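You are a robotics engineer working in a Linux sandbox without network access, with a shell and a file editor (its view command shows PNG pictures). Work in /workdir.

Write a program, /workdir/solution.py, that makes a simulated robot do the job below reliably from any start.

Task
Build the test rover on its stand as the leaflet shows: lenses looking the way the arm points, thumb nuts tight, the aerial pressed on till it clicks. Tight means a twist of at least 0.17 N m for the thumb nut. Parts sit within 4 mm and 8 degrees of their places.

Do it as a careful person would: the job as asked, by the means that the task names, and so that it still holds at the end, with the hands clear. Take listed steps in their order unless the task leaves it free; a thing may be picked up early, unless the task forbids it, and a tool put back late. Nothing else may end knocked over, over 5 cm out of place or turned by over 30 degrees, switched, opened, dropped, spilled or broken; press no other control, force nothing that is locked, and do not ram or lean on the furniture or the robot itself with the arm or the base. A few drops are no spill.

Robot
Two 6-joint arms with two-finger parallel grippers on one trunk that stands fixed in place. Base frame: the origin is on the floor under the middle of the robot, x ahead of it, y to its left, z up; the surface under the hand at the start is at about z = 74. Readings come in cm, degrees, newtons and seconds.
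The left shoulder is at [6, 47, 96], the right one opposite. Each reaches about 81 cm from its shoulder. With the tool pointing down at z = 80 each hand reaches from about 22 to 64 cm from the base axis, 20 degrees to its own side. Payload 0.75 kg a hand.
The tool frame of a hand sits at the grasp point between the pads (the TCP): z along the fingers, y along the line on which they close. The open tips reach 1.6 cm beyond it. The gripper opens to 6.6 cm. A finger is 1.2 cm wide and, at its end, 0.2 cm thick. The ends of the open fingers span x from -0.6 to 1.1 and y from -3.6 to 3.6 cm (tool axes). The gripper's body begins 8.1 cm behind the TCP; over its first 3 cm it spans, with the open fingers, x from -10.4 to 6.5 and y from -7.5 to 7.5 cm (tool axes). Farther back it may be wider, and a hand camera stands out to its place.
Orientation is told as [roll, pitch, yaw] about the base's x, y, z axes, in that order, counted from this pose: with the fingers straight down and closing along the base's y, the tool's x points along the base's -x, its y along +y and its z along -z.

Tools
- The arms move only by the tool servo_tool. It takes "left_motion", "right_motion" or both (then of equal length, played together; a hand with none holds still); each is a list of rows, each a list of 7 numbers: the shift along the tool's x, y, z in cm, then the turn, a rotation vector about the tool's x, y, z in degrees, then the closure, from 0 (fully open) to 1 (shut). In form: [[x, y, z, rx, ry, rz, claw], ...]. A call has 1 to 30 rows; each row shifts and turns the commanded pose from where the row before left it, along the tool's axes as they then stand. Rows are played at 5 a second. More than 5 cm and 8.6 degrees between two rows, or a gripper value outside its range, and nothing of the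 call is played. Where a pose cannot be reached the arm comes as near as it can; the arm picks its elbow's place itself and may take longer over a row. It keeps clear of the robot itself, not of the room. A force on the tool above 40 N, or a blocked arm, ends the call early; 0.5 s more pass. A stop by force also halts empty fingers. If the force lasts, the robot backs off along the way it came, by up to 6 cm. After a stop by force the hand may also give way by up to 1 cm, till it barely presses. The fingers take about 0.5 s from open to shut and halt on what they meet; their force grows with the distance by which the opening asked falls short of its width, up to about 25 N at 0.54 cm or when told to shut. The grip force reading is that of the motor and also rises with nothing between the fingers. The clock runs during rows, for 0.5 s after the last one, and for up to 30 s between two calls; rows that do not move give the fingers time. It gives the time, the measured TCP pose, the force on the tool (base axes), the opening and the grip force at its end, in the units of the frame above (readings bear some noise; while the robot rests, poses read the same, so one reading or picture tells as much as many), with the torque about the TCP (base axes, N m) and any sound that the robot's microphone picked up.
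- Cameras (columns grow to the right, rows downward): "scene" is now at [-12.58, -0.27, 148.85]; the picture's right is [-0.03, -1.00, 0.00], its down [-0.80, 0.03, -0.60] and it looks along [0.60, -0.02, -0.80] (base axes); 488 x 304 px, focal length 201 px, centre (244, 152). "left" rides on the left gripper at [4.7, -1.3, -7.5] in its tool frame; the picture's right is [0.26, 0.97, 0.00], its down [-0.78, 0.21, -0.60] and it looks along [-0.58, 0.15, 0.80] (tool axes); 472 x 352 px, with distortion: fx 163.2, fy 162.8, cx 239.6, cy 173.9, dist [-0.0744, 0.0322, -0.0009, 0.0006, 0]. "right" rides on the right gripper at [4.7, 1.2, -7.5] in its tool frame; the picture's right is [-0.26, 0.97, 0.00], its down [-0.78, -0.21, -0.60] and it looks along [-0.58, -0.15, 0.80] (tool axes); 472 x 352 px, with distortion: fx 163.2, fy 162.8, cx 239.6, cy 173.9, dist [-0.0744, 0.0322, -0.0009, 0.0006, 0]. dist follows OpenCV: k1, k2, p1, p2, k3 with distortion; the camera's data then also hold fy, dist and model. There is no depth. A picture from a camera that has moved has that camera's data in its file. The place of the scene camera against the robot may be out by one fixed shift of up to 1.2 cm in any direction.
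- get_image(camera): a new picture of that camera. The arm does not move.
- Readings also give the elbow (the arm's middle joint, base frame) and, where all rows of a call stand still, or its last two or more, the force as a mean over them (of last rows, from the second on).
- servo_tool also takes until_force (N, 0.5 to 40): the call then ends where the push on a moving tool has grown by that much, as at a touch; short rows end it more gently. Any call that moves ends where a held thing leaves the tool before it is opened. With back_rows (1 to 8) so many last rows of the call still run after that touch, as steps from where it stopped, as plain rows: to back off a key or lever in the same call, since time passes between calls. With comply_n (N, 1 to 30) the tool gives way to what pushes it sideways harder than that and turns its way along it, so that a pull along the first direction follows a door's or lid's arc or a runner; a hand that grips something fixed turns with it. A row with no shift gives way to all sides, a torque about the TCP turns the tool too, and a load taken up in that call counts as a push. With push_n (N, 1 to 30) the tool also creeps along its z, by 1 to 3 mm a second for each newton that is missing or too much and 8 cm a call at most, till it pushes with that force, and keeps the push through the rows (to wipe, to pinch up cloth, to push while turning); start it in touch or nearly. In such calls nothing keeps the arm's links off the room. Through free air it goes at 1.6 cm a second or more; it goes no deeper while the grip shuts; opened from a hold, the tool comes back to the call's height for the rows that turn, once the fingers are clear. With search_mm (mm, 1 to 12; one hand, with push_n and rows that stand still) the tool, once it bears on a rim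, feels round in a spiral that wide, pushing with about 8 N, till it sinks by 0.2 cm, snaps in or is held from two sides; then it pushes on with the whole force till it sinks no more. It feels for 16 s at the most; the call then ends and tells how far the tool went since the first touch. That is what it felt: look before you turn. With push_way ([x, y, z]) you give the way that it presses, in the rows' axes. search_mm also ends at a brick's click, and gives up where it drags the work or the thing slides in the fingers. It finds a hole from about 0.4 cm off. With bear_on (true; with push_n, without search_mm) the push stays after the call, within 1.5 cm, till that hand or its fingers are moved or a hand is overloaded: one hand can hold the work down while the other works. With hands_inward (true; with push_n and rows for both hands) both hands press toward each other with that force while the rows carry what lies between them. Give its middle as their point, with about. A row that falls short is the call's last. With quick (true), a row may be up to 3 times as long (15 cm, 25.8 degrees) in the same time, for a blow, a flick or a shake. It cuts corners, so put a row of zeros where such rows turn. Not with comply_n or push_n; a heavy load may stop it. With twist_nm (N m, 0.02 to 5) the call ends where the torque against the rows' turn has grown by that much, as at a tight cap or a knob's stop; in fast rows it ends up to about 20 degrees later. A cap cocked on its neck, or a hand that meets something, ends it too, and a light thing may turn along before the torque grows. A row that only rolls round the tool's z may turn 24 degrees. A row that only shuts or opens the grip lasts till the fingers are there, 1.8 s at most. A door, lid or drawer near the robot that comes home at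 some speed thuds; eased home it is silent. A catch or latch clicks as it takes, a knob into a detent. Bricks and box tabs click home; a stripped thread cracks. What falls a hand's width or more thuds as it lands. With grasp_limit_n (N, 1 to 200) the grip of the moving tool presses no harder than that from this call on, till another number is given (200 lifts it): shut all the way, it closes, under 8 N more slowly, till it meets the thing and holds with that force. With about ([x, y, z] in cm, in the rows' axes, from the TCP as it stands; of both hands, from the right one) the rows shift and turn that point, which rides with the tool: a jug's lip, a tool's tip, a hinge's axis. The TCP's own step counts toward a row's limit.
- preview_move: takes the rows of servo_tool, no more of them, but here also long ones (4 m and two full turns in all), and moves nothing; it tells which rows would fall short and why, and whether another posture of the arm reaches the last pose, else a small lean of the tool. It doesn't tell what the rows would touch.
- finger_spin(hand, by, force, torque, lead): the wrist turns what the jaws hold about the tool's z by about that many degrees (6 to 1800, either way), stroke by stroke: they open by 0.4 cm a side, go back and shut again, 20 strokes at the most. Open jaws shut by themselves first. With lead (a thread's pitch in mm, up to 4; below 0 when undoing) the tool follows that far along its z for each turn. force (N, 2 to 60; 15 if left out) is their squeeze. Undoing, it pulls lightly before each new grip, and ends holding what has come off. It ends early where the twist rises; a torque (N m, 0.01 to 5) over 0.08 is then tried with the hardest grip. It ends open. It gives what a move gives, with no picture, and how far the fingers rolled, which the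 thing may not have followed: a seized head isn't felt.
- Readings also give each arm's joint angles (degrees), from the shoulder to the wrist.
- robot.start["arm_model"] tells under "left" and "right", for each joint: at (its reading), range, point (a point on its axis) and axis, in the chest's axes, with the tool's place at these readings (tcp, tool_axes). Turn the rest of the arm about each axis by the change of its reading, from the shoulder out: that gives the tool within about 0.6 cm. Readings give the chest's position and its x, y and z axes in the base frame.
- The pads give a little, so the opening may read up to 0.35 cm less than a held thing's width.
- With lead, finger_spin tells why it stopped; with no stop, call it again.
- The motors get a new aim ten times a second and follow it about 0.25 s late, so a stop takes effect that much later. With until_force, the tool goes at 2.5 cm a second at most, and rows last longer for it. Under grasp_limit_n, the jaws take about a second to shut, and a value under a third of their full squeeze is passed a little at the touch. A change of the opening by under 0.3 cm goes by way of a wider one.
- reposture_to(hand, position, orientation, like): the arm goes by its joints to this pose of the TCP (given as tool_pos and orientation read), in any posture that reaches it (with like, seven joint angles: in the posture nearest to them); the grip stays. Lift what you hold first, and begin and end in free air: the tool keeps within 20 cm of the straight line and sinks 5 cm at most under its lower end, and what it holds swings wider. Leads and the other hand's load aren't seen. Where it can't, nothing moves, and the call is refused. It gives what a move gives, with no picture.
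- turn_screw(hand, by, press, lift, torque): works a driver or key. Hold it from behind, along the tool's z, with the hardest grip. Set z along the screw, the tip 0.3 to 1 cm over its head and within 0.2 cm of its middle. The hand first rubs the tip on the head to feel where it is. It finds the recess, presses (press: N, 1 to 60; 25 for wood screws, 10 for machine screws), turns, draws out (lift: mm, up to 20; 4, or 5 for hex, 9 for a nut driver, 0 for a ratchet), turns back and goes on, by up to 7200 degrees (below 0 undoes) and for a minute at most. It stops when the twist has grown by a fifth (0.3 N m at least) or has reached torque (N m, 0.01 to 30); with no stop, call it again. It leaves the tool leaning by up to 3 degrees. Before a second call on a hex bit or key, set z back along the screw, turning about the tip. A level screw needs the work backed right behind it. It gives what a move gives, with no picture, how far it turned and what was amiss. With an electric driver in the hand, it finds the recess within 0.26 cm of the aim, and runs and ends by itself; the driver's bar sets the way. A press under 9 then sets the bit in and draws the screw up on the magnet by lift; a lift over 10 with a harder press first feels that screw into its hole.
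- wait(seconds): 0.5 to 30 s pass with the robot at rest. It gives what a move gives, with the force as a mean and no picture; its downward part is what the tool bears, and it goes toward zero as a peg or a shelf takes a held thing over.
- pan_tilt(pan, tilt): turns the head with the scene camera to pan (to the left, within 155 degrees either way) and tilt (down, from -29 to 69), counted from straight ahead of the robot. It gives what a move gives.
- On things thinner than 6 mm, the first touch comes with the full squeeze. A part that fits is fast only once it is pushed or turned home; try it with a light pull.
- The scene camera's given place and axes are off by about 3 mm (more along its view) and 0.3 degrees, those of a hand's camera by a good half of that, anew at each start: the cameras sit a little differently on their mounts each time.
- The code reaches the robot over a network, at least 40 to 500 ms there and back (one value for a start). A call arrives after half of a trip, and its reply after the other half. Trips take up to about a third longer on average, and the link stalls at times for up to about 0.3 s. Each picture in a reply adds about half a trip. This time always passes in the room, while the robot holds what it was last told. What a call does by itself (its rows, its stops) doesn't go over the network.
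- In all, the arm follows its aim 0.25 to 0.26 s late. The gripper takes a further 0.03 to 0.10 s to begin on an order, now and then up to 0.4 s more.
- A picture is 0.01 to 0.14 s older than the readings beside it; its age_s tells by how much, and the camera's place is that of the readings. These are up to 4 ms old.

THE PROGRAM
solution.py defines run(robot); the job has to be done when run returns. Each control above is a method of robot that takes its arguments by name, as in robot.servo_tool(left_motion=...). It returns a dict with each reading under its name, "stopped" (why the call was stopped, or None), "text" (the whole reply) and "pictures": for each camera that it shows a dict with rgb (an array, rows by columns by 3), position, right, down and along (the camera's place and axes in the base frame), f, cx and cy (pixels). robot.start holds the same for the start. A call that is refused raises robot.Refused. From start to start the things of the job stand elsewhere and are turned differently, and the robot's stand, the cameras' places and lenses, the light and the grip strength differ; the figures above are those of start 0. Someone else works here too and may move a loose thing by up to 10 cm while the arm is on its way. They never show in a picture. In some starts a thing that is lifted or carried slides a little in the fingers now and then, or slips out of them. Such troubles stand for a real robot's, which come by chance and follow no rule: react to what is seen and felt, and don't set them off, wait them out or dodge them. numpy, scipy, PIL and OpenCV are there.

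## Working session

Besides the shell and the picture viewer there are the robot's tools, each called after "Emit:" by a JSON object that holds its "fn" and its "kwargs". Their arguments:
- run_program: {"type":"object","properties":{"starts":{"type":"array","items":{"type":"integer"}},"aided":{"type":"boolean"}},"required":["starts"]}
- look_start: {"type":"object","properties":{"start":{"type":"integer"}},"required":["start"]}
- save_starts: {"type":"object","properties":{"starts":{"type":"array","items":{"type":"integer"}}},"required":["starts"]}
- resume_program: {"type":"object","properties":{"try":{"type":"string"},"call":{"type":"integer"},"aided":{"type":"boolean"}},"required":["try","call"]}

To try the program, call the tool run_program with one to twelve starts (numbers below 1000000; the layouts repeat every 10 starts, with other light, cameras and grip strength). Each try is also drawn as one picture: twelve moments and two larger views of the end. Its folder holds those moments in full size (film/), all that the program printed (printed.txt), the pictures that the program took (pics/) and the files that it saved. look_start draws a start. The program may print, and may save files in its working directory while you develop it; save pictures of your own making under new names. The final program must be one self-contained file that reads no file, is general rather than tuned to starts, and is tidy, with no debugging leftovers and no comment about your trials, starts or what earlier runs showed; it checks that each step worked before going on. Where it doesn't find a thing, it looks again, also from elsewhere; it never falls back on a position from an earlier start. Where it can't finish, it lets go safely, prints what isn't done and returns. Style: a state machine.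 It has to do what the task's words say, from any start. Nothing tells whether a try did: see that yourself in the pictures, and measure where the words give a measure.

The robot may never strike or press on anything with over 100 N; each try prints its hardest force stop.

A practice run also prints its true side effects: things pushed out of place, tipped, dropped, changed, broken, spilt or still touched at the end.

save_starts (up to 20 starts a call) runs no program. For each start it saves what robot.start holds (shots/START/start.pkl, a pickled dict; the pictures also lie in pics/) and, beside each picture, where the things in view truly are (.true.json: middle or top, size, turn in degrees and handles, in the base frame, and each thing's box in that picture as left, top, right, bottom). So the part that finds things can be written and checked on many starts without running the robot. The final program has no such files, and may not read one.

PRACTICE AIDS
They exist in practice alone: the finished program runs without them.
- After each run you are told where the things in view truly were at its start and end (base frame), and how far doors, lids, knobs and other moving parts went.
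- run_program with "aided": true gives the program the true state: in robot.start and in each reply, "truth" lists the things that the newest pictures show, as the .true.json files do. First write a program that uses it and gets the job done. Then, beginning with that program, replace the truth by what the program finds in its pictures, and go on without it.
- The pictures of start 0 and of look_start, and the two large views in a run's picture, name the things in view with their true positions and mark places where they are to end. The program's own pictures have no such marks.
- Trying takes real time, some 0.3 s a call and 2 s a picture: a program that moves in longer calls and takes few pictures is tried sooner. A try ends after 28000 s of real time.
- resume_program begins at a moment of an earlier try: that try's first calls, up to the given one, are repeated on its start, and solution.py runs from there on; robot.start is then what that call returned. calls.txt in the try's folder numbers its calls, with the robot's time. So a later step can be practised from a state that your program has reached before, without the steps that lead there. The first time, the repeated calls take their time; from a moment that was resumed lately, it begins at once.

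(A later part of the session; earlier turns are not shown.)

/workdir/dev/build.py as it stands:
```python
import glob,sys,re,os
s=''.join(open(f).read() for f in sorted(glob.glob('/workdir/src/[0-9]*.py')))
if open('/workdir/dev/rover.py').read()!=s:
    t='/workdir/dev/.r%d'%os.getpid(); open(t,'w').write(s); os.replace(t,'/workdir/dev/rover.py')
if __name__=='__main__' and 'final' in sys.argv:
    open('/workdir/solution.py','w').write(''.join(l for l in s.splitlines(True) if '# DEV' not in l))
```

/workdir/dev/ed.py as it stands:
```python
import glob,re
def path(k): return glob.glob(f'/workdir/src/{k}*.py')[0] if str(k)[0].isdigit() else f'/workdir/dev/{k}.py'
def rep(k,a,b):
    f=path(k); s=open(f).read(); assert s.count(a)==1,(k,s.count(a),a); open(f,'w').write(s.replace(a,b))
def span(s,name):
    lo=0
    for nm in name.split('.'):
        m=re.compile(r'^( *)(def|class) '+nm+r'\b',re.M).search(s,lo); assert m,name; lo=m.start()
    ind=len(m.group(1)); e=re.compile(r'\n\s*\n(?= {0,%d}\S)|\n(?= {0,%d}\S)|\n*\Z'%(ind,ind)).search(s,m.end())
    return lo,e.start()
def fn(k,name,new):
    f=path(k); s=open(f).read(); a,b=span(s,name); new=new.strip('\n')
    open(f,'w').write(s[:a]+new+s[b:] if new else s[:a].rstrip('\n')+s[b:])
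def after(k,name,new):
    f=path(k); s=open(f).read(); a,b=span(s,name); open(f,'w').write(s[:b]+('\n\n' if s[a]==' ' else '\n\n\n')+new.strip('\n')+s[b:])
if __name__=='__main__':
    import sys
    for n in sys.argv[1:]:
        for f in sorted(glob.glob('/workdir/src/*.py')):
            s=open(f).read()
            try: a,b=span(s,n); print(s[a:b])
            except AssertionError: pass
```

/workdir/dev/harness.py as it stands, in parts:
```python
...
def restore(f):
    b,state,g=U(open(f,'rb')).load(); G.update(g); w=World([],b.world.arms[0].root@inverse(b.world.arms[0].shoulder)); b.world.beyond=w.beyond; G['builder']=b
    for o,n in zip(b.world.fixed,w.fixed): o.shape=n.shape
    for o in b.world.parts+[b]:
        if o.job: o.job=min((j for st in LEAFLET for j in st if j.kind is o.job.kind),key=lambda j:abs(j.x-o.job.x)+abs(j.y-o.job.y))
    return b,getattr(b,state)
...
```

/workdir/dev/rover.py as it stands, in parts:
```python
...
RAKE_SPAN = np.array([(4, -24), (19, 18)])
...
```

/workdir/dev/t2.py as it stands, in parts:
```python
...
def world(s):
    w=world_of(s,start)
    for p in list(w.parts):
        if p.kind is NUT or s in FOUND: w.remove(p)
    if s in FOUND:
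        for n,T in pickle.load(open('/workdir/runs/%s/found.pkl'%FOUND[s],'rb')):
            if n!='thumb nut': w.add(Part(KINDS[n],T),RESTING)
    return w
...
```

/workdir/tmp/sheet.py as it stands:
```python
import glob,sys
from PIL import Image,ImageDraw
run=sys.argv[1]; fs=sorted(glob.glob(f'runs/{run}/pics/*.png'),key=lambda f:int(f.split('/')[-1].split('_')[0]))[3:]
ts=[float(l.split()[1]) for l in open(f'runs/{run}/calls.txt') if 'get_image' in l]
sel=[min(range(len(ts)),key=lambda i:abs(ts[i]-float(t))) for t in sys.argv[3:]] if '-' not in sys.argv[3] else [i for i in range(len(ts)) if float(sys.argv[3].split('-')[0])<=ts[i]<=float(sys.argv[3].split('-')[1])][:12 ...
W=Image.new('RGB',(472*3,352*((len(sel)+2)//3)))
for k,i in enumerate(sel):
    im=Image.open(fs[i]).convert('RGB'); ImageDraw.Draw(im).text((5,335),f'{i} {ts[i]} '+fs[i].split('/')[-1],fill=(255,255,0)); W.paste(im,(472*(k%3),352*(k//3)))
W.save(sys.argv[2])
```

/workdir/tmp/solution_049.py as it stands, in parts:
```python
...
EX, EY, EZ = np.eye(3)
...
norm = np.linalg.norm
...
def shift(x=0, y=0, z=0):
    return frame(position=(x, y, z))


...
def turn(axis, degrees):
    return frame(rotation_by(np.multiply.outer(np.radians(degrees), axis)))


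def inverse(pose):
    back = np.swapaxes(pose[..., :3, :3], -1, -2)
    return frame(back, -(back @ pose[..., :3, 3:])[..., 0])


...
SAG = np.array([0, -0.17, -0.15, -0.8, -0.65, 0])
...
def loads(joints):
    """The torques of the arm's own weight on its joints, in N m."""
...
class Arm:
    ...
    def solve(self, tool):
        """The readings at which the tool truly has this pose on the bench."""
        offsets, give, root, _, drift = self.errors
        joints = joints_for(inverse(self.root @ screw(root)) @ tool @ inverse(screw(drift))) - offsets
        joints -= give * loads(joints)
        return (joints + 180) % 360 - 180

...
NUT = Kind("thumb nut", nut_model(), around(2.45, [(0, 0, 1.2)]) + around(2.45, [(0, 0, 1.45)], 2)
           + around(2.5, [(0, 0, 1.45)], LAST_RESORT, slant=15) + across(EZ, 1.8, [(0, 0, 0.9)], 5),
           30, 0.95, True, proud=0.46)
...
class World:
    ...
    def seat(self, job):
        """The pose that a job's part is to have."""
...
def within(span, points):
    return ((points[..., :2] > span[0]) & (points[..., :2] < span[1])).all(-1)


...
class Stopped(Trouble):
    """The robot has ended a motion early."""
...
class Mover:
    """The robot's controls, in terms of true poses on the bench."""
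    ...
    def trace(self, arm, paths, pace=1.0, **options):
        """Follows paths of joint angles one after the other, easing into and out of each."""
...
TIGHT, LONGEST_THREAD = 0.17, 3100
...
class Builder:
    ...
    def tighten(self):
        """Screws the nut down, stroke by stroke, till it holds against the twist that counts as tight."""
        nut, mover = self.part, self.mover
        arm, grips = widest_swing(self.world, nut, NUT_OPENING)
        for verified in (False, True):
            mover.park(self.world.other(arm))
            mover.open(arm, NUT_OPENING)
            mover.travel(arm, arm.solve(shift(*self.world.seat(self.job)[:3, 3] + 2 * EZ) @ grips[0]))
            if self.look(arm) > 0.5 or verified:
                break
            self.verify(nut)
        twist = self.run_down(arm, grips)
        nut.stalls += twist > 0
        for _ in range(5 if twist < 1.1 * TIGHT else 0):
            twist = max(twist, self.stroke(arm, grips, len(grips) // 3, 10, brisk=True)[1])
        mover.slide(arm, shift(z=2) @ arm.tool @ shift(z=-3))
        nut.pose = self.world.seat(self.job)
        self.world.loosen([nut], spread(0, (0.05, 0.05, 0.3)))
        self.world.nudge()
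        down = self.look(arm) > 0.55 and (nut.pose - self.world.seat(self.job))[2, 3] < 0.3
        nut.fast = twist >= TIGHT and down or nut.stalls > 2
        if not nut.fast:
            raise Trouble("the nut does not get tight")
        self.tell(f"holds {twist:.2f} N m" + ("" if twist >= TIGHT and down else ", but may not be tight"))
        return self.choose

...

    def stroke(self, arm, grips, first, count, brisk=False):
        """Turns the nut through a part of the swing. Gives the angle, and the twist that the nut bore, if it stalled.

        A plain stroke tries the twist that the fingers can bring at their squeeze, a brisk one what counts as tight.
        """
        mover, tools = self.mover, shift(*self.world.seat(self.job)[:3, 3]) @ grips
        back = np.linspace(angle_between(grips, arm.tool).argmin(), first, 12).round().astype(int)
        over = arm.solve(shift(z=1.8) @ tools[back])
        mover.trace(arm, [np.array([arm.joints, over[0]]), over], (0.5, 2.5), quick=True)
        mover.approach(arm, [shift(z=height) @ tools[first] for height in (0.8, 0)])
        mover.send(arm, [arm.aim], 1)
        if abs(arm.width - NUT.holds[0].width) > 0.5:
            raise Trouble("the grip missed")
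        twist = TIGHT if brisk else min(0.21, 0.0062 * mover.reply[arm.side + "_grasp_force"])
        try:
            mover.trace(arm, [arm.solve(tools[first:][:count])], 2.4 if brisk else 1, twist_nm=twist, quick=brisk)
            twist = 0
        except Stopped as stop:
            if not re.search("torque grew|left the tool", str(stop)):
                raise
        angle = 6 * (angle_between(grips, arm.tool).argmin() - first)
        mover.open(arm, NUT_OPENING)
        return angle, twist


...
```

```bash
cd /workdir; cp tmp/solution_049.py solution.py; grep "##\|NUT" runs/050_start218/printed.txt | head -12 | cut -c1-190; for r in runs/047_* runs/048_* runs/049_*; do echo $r $(ls -lt --time-style=+%H:%M $r $r/pics | awk 'NF>6{print $6}' | sort | sed -n '1p;$p') $(tail -1 $r/calls.txt) $(tail -c 3200 $r/printed.txt | grep -o '^\[.*END.*'); done; python3 tmp/sheet.py 049_start218 tmp/m.png 1583 2027 >/dev/null; ls runs/049_start218/pics/*.png | awk -F'[/_]' '{print $5,$6}' | sort -n | awk '$1>1200 && $1<1620' | tr '\n' ' '
cd dev; cat > e_.py <<'E'
from ed import *
rep('80','''        for _ in range(5 if twist < 1.1 * TIGHT else 0):
            twist = max(twist, self.stroke(arm, grips, len(grips) // 3, 10, brisk=True)[1])
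''','''        for rock in (0, 0, 0, 3, -3, 6, -6) if twist < 1.1 * TIGHT else ():
            twist = max(twist, self.stroke(arm, grips, len(grips) // 3, 7 if rock else 10, TIGHT, rock)[1])
''')
rep('80','def stroke(self, arm, grips, first, count, brisk=False):','def stroke(self, arm, grips, first, count, twist=0, rock=0):')
rep('80','''        A plain stroke tries the twist that the fingers can bring at their squeeze, a brisk one what counts as tight.
''','''        A plain stroke tries the twist that the fingers can bring at their squeeze. For more than that, the stroke is
        brisk, or the hand rocks by some degrees on the way, which wedges the nut between the pads.
''')
rep('80','''        twist = TIGHT if brisk else min(0.21, 0.0062 * mover.reply[arm.side + "_grasp_force"])
        try:
            mover.trace(arm, [arm.solve(tools[first:][:count])], 2.4 if brisk else 1, twist_nm=twist, quick=brisk)
''','''        brisk = twist > 0 and not rock
        twist = twist or min(0.21, 0.0062 * mover.reply[arm.side + "_grasp_force"])
        swing, rim = tools[first:][:count], shift(*self.world.seat(self.job)[:3, 3] + NUT.holds[0].point)
        swing = np.array([rim @ turn(np.cross(tool[:3, 1], EZ), lean) @ inverse(rim) @ tool
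                          for tool, lean in zip(swing, np.linspace(0, rock, count))])
        try:
            mover.trace(arm, [arm.solve(swing)], 2.4 if brisk else 1, twist_nm=twist, quick=brisk)
''')
E
./py e_.py && ./py build.py && python3 build.py final; cat > t8.py <<'E'
from ck import *
import json
H.say=lambda *a:None
b=H.restore('/workdir/tmp/x218.pkl')[0]; w=b.world; m=b.mover
def call(s,arm,control,**a):
    json.dumps(a); arm.joints=arm.aim-SAG*loads(arm.aim); arm.width=2.4
    if 'twist_nm' in a:
        r=np.array(a[arm.side+'_motion']); print(a['twist_nm'],a['quick'],len(r),r[:,3:6].sum(0),norm(r[:,3:6],axis=1).max().round(1))
        if a['twist_nm']<0.17: raise Stopped('the torque grew')
Mover.call=call; Mover.look=lambda s,a:None; H.rover.DEV_SAY=lambda *a:None
m.reply=dict(m.reply,left_grasp_force=21,right_grasp_force=21)
b.part=[p for p in w.parts if p.kind is NUT][0]; b.job=b.part.job; b.part.stalls=2
print(b.tighten())
print(within(RAKE_SPAN,np.array([10,-5,1.])),within(RAKE_SPAN,np.array([3.6,33,1.])))
E
./py t8.py; awk 'length>120' ../solution.py; grep -c DEV ../solution.py
```

```text
[1097 2077s 2422s] NUT [-0.61 -8.93 10.28] right 30 tilt 9.99999999999983
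[1101 2082s 2426s] ## free w 4.15 G 0.0 M [-0.04, 0.07, 0.05] F [7.6, 5.5, -1.0] lag [-0.13 -0.34  0.54] 
[1105 2087s 2431s] ## slow close w 2.35 G 20.0 M [-0.03, -0.02, -0.04] F [-2.3, -2.2, 0.1] lag [ 0.01 -0.27  0.04] 
[1106 2088s 2434s] ## slip w 2.41 G 20.7 M [0.06, -0.04, 0.18] F [5.3, 4.7, -0.1] lag [-0.21 -0.15  0.76] 
[1108 2091s 2437s] ## fast close w 2.38 G 21.1 M [0.1, -0.07, 0.14] F [8.9, 6.8, 0.0] lag [0.2  0.06 0.23] 
[1109 2092s 2440s] ## slip w 2.41 G 20.6 M [0.02, 0.01, 0.25] F [-8.2, -8.3, -0.3] lag [-0.19  0.46  0.49] 
[1114 2103s 2451s] ## impact w 4.18 G 0.1 M [0.07, 0.0, 0.07] F [-9.7, -9.5, -0.6] lag [-0.06 -0.22  0.28] 
[1118 2113s 2461s] ## impact w 4.18 G 0.1 M [0.03, 0.01, 0.06] F [-9.6, -9.6, -0.1] lag [-0.07  0.38  0.53] 
[1122 2119s 2466s] ## impact w 2.38 G 21.3 M [0.03, -0.08, -0.07] F [-9.4, -7.5, -0.6] lag [0. 0. 0.] stopped in row 3 (right hand): the torque grew by the amount asked; the commande
[1126 2127s 2476s] ## impact w 4.15 G 0.1 M [0.05, 0.0, 0.05] F [-8.9, -9.0, -0.3] lag [-0.08  0.25  0.19] 
[1130 2136s 2486s] ## impact w 4.15 G 0.1 M [-0.02, -0.03, 0.08] F [-10.5, -9.7, -0.1] lag [-0.06 -0.16  0.38] 
[1138 2150s 2497s] NUT [-0.59  8.29 10.23] left 24 tilt 20.000000000000046
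runs/047_start160 00:00 19:12 2830 4153.1 s servo_tool [2830 4153s 7377s] END cpu 407
runs/047_start201 00:00 18:31 1814 2703.9 s servo_tool [1814 2703s 4994s] END cpu 279
runs/047_start202 00:00 18:36 1836 3131.6 s servo_tool [1836 3131s 5271s] END cpu 295
runs/047_start203 00:00 18:24 1440 2556.0 s servo_tool [1440 2556s 4656s] END cpu 310
runs/047_start204 00:00 18:15 1472 2079.2 s servo_tool [1472 2079s 4037s] END cpu 265
runs/047_start205 00:00 18:16 1547 2227.4 s servo_tool [1547 2227s 4112s] END cpu 309
runs/047_start206 00:00 18:32 1728 2873.8 s servo_tool [1728 2873s 5002s] END cpu 385
runs/047_start207 00:00 18:23 1678 2507.0 s servo_tool [1678 2507s 4485s] END cpu 225
runs/048_start208 00:00 20:12 619 1040.7 s servo_tool
runs/048_start209 00:00 20:37 1286 1940.8 s servo_tool
runs/048_start210 00:00 20:50 1628 2416.6 s servo_tool
runs/048_start211 00:00 21:05 1901 3011.9 s servo_tool
runs/048_start212 00:00 21:05 1796 3193.6 s servo_tool
runs/048_start213 00:00 20:50 1747 2354.6 s servo_tool
runs/048_start214 00:00 20:36 1309 1955.5 s servo_tool
runs/048_start215 00:00 20:54 1773 2633.6 s servo_tool
runs/048_start216 00:00 21:10 2080 3149.7 s servo_tool
runs/048_start217 00:00 20:46 1566 2260.1 s servo_tool
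runs/049_start218 00:00 22:42 1917 2455.2 s servo_tool
runs/049_start219 00:00 22:31 1510 2004.7 s servo_tool
runs/049_start220 00:00 22:43 1728 2647.9 s servo_tool
runs/049_start221 00:00 22:31 1507 2014.3 s servo_tool
runs/049_start222 00:00 22:45 2102 2775.6 s servo_tool
runs/049_start223 00:00 22:31 1536 2046.2 s servo_tool
runs/049_start224 00:00 22:33 1506 2200.8 s servo_tool
runs/049_start225 00:00 22:31 1512 2054.6 s servo_tool
runs/049_start226 00:00 22:49 1838 3035.4 s servo_tool
runs/049_start227 00:00 22:31 1518 2080.3 s servo_tool
1287 right.png 1292 left.png 1294 left.png 1297 left.png 1300 left.png 1306 left.png 1308 left.png 1313 left.png 1314 right.png 1323 left.png 1324 right.png 1328 left.png 1329 right.png 1334 left.png 1337 left.png 1481 left.png 1483 left.png 1534 left.png 1536 left.png 1598 left.png 1601 right.png 1604 right.png 1614 right.png 1616 right.png 0
Traceback (most recent call last):
  File "/workdir/dev/t8.py", line 13, in <module>
    print(b.tighten())
          ~~~~~~~~~^^
  File "/workdir/dev/rover.py", line 2530, in tighten
    self.verify(nut)
    ~~~~~~~~~~~^^^^^
  File "/workdir/dev/rover.py", line 2707, in verify
    raise Trouble("it does not sit")
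rover.Trouble: it does not sit
```

```bash
cd /workdir/dev; cat t8.py; echo ------; diff ../tmp/solution_049.py ../solution.py
```

```text
from ck import *
import json
H.say=lambda *a:None
b=H.restore('/workdir/tmp/x218.pkl')[0]; w=b.world; m=b.mover
def call(s,arm,control,**a):
    json.dumps(a); arm.joints=arm.aim-SAG*loads(arm.aim); arm.width=2.4
    if 'twist_nm' in a:
        r=np.array(a[arm.side+'_motion']); print(a['twist_nm'],a['quick'],len(r),r[:,3:6].sum(0),norm(r[:,3:6],axis=1).max().round(1))
        if a['twist_nm']<0.17: raise Stopped('the torque grew')
Mover.call=call; Mover.look=lambda s,a:None; H.rover.DEV_SAY=lambda *a:None
m.reply=dict(m.reply,left_grasp_force=21,right_grasp_force=21)
b.part=[p for p in w.parts if p.kind is NUT][0]; b.job=b.part.job; b.part.stalls=2
print(b.tighten())
print(within(RAKE_SPAN,np.array([10,-5,1.])),within(RAKE_SPAN,np.array([3.6,33,1.])))
------
2206c2206,2209
<         """Looks afresh, from several sides, for a part near the place that it had. Tells whether it is found."""
---
>         """Looks afresh, from several sides, for a part near the place that it had. Tells whether it is found.
> 
>         A shadow may pass for a nut, so one that turns up far off or out of reach has to be seen clearly.
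>         """
2222c2225,2227
<             self.admit(part, sighting)
---
>             doubted = part.dead_ends > 1 or norm((sighting.pose - part.pose)[:2, 3]) > 15
>             if not (doubted and part.kind is NUT and sighting.backing < 0.75):
>                 self.admit(part, sighting)
2244a2250
> RAKE_SPAN = np.array([(4, -24), (19, 18)])
2267c2273
<                 self.troubles[self.task] += 1
---
>                 self.troubles[self.task] += 3 if "passed its limit" in str(trouble) else 1
2467c2473
<         if (not self.scout.inspect(nut) or nut.pushes >= 8
---
>         if (not self.scout.inspect(nut) or nut.pushes >= 8 or not within(RAKE_SPAN, nut.centre)
2520,2521c2526,2527
<         for _ in range(5 if twist < 1.1 * TIGHT else 0):
<             twist = max(twist, self.stroke(arm, grips, len(grips) // 3, 10, brisk=True)[1])
---
>         for rock in (0, 0, 0, 3, -3, 6, -6) if twist < 1.1 * TIGHT else ():
>             twist = max(twist, self.stroke(arm, grips, len(grips) // 3, 7 if rock else 10, TIGHT, rock)[1])
2544c2550
<         if self.troubles[self.task] >= MOST_TROUBLES:
---
>         if self.troubles[self.task] >= MOST_TROUBLES / (2 if self.purpose == RAKE else 1):
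2705c2711
<     def stroke(self, arm, grips, first, count, brisk=False):
---
>     def stroke(self, arm, grips, first, count, twist=0, rock=0):
2708c2714,2715
<         A plain stroke tries the twist that the fingers can bring at their squeeze, a brisk one what counts as tight.
---
>         A plain stroke tries the twist that the fingers can bring at their squeeze. For more than that, the stroke is
>         brisk, or the hand rocks by some degrees on the way, which wedges the nut between the pads.
2718c2725,2729
<         twist = TIGHT if brisk else min(0.21, 0.0062 * mover.reply[arm.side + "_grasp_force"])
---
>         brisk = twist > 0 and not rock
>         twist = twist or min(0.21, 0.0062 * mover.reply[arm.side + "_grasp_force"])
>         swing, rim = tools[first:][:count], shift(*self.world.seat(self.job)[:3, 3] + NUT.holds[0].point)
>         swing = np.array([rim @ turn(np.cross(tool[:3, 1], EZ), lean) @ inverse(rim) @ tool
>                           for tool, lean in zip(swing, np.linspace(0, rock, count))])
2720c2731
<             mover.trace(arm, [arm.solve(tools[first:][:count])], 2.4 if brisk else 1, twist_nm=twist, quick=brisk)
---
>             mover.trace(arm, [arm.solve(swing)], 2.4 if brisk else 1, twist_nm=twist, quick=brisk)
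```

```bash
cd /workdir/dev; sed -i 's/Mover.call=call; Mover.look=lambda s,a:None;/Mover.call=call; Mover.look=lambda s,a:None; Builder.look=lambda s,a,*k,**kk:0.9;/' t8.py; timeout 100 ./py t8.py 2>&1 | tail -30; sed -n 2495,2560p ../solution.py; sed -n 2705,2745p ../solution.py; uptime; nproc
```

```text
0.13019999999999998 False 19 [ 48.83   4.02 130.15] 7.8
Traceback (most recent call last):
  File "/workdir/dev/t8.py", line 13, in <module>
    print(b.tighten())
          ~~~~~~~~~^^
  File "/workdir/dev/rover.py", line 2531, in tighten
    twist = self.run_down(arm, grips)
  File "/workdir/dev/rover.py", line 2715, in run_down
    angle, twist = self.stroke(arm, grips, len(borne) * len(grips) // 3, 10 if borne else len(grips))
                   ~~~~~~~~~~~^^^^^^^^^^^^^^^^^^^^^^^^^^^^^^^^^^^^^^^^^^^^^^^^^^^^^^^^^^^^^^^^^^^^^^^
  File "/workdir/dev/rover.py", line 2729, in stroke
    mover.approach(arm, [shift(z=height) @ tools[first] for height in (0.8, 0)])
    ~~~~~~~~~~~~~~^^^^^^^^^^^^^^^^^^^^^^^^^^^^^^^^^^^^^^^^^^^^^^^^^^^^^^^^^^^^^^
  File "/workdir/dev/harness.py", line 32, in <lambda>
    old=getattr(cls,name); setattr(cls,name,lambda s,*a,**k:f(old,s,*a,**k))
                                                            ~^^^^^^^^^^^^^^
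  File "/workdir/dev/harness.py", line 42, in _
    try: old(s,arm,tools)
         ~~~^^^^^^^^^^^^^
  File "/workdir/dev/rover.py", line 1966, in approach
    raise Trouble("something is in the way")
rover.Trouble: something is in the way
        self.tell("fitted")
        return self.choose

    def review(self):
        """Looks over what is fitted, before the deck covers it and at the end."""
        parts, views = [part for part in self.world.fitted if not part.reviewed], []
        for part in parts:
            self.world.loosen([part], spread(1, 0.08))
        for y in (7, -7):
            views += self.scout.view(np.array([0, y, 9]), 24, views)
        for part in parts:
            self.job, part.reviewed = part.job, True
            if part.kind is WHIP and not self.mover.clicked:
                part.job, part.fast = None, False
            elif part.misses or not self.world.sits(part, part.job):
                self.verify(part)
        return self.choose

    def tighten(self):
        """Screws the nut down, stroke by stroke, till it holds against the twist that counts as tight."""
        nut, mover = self.part, self.mover
        arm, grips = widest_swing(self.world, nut, NUT_OPENING)
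        for verified in (False, True):
            mover.park(self.world.other(arm))
            mover.open(arm, NUT_OPENING)
            mover.travel(arm, arm.solve(shift(*self.world.seat(self.job)[:3, 3] + 2 * EZ) @ grips[0]))
            if self.look(arm) > 0.5 or verified:
                break
            self.verify(nut)
        twist = self.run_down(arm, grips)
        nut.stalls += twist > 0
        for rock in (0, 0, 0, 3, -3, 6, -6) if twist < 1.1 * TIGHT else ():
            twist = max(twist, self.stroke(arm, grips, len(grips) // 3, 7 if rock else 10, TIGHT, rock)[1])
        mover.slide(arm, shift(z=2) @ arm.tool @ shift(z=-3))
        nut.pose = self.world.seat(self.job)
        self.world.loosen([nut], spread(0, (0.05, 0.05, 0.3)))
        self.world.nudge()
        down = self.look(arm) > 0.55 and (nut.pose - self.world.seat(self.job))[2, 3] < 0.3
        nut.fast = twist >= TIGHT and down or nut.stalls > 2
        if not nut.fast:
            raise Trouble("the nut does not get tight")
        self.tell(f"holds {twist:.2f} N m" + ("" if twist >= TIGHT and down else ", but may not be tight"))
        return self.choose

    def recover(self):
        """Gets the hands clear, and goes on with what they still hold."""
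        holder = self.world.holder(self.part)
        if holder and holder.width < max(self.part.kind.thinnest - 0.35, 0.03):
            holder.part, holder, self.part.misses = None, None, 2
        for arm in sorted(self.world.arms, key=lambda arm: arm is holder):
            self.mover.withdraw(arm)
        self.world.nudge()
        self.world.loosen([self.world.stand] + self.world.fitted, SHOVED / 10)
        if not holder:
            return self.choose if self.located else self.locate
        if self.troubles[self.task] >= MOST_TROUBLES / (2 if self.purpose == RAKE else 1):
            self.purpose = ASIDE
        self.watch(holder)
        return self.plan

    def let_go(self):
        """Lets a part that can be brought nowhere down till it rests."""
        arm = self.world.holder(self.part)
        if arm:
            Descent(self.mover, arm, shift(z=-30) @ self.part.pose).sink(0, 0.3)
            self.release(arm)
            if turned > LONGEST_THREAD:
                return 0
            angle, twist = self.stroke(arm, grips, len(borne) * len(grips) // 3, 10 if borne else len(grips))
            turned, borne = turned + angle, borne + [twist] if twist else []
        return min(borne)

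    def stroke(self, arm, grips, first, count, twist=0, rock=0):
        """Turns the nut through a part of the swing. Gives the angle, and the twist that the nut bore, if it stalled.

        A plain stroke tries the twist that the fingers can bring at their squeeze. For more than that, the stroke is
        brisk, or the hand rocks by some degrees on the way, which wedges the nut between the pads.
        """
        mover, tools = self.mover, shift(*self.world.seat(self.job)[:3, 3]) @ grips
        back = np.linspace(angle_between(grips, arm.tool).argmin(), first, 12).round().astype(int)
        over = arm.solve(shift(z=1.8) @ tools[back])
        mover.trace(arm, [np.array([arm.joints, over[0]]), over], (0.5, 2.5), quick=True)
        mover.approach(arm, [shift(z=height) @ tools[first] for height in (0.8, 0)])
        mover.send(arm, [arm.aim], 1)
        if abs(arm.width - NUT.holds[0].width) > 0.5:
            raise Trouble("the grip missed")
        brisk = twist > 0 and not rock
        twist = twist or min(0.21, 0.0062 * mover.reply[arm.side + "_grasp_force"])
        swing, rim = tools[first:][:count], shift(*self.world.seat(self.job)[:3, 3] + NUT.holds[0].point)
        swing = np.array([rim @ turn(np.cross(tool[:3, 1], EZ), lean) @ inverse(rim) @ tool
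                          for tool, lean in zip(swing, np.linspace(0, rock, count))])
        try:
            mover.trace(arm, [arm.solve(swing)], 2.4 if brisk else 1, twist_nm=twist, quick=brisk)
            twist = 0
        except Stopped as stop:
            if not re.search("torque grew|left the tool", str(stop)):
                raise
        angle = 6 * (angle_between(grips, arm.tool).argmin() - first)
        mover.open(arm, NUT_OPENING)
        return angle, twist


def run(robot):
    builder = Builder(robot)
    builder.run(builder.locate)
 23:41:15 up 21:50,  0 users,  load average: 0.30, 0.11, 0.03
2
```

```bash
cd /workdir/dev; sed -i 's/^m.reply=dict/def appr(s,arm,tools):\n    arm.aim=arm.solve(tools[-1]); arm.joints=arm.aim.copy()\nMover.approach=appr\nm.reply=dict/' t8.py; timeout 100 ./py t8.py 2>&1 | tail -30
```

```text
0.13019999999999998 False 19 [ 49.88   3.5  129.66] 7.8
0.13019999999999998 False 8 [20.06 -0.1  50.78] 8.1
0.13019999999999998 False 7 [14.14 -0.79 40.15] 7.4
0.17 True 4 [20.03 -0.16 50.79] 19.5
0.17 True 4 [20.03 -0.16 50.79] 19.5
0.17 True 4 [20.03 -0.16 50.79] 19.5
0.17 False 6 [10.92 -2.3  34.66] 7.6
0.17 False 6 [16.52  0.67 32.73] 7.7
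0.17 False 6 [ 8.13 -3.46 35.59] 7.7
0.17 False 6 [19.26  1.79 31.74] 7.7
2067 s, thumb nut: holds 0.13 N m, but may not be tight
<bound method Builder.choose of <rover.Builder object at 0x7f39cce88ec0>>
True False
```

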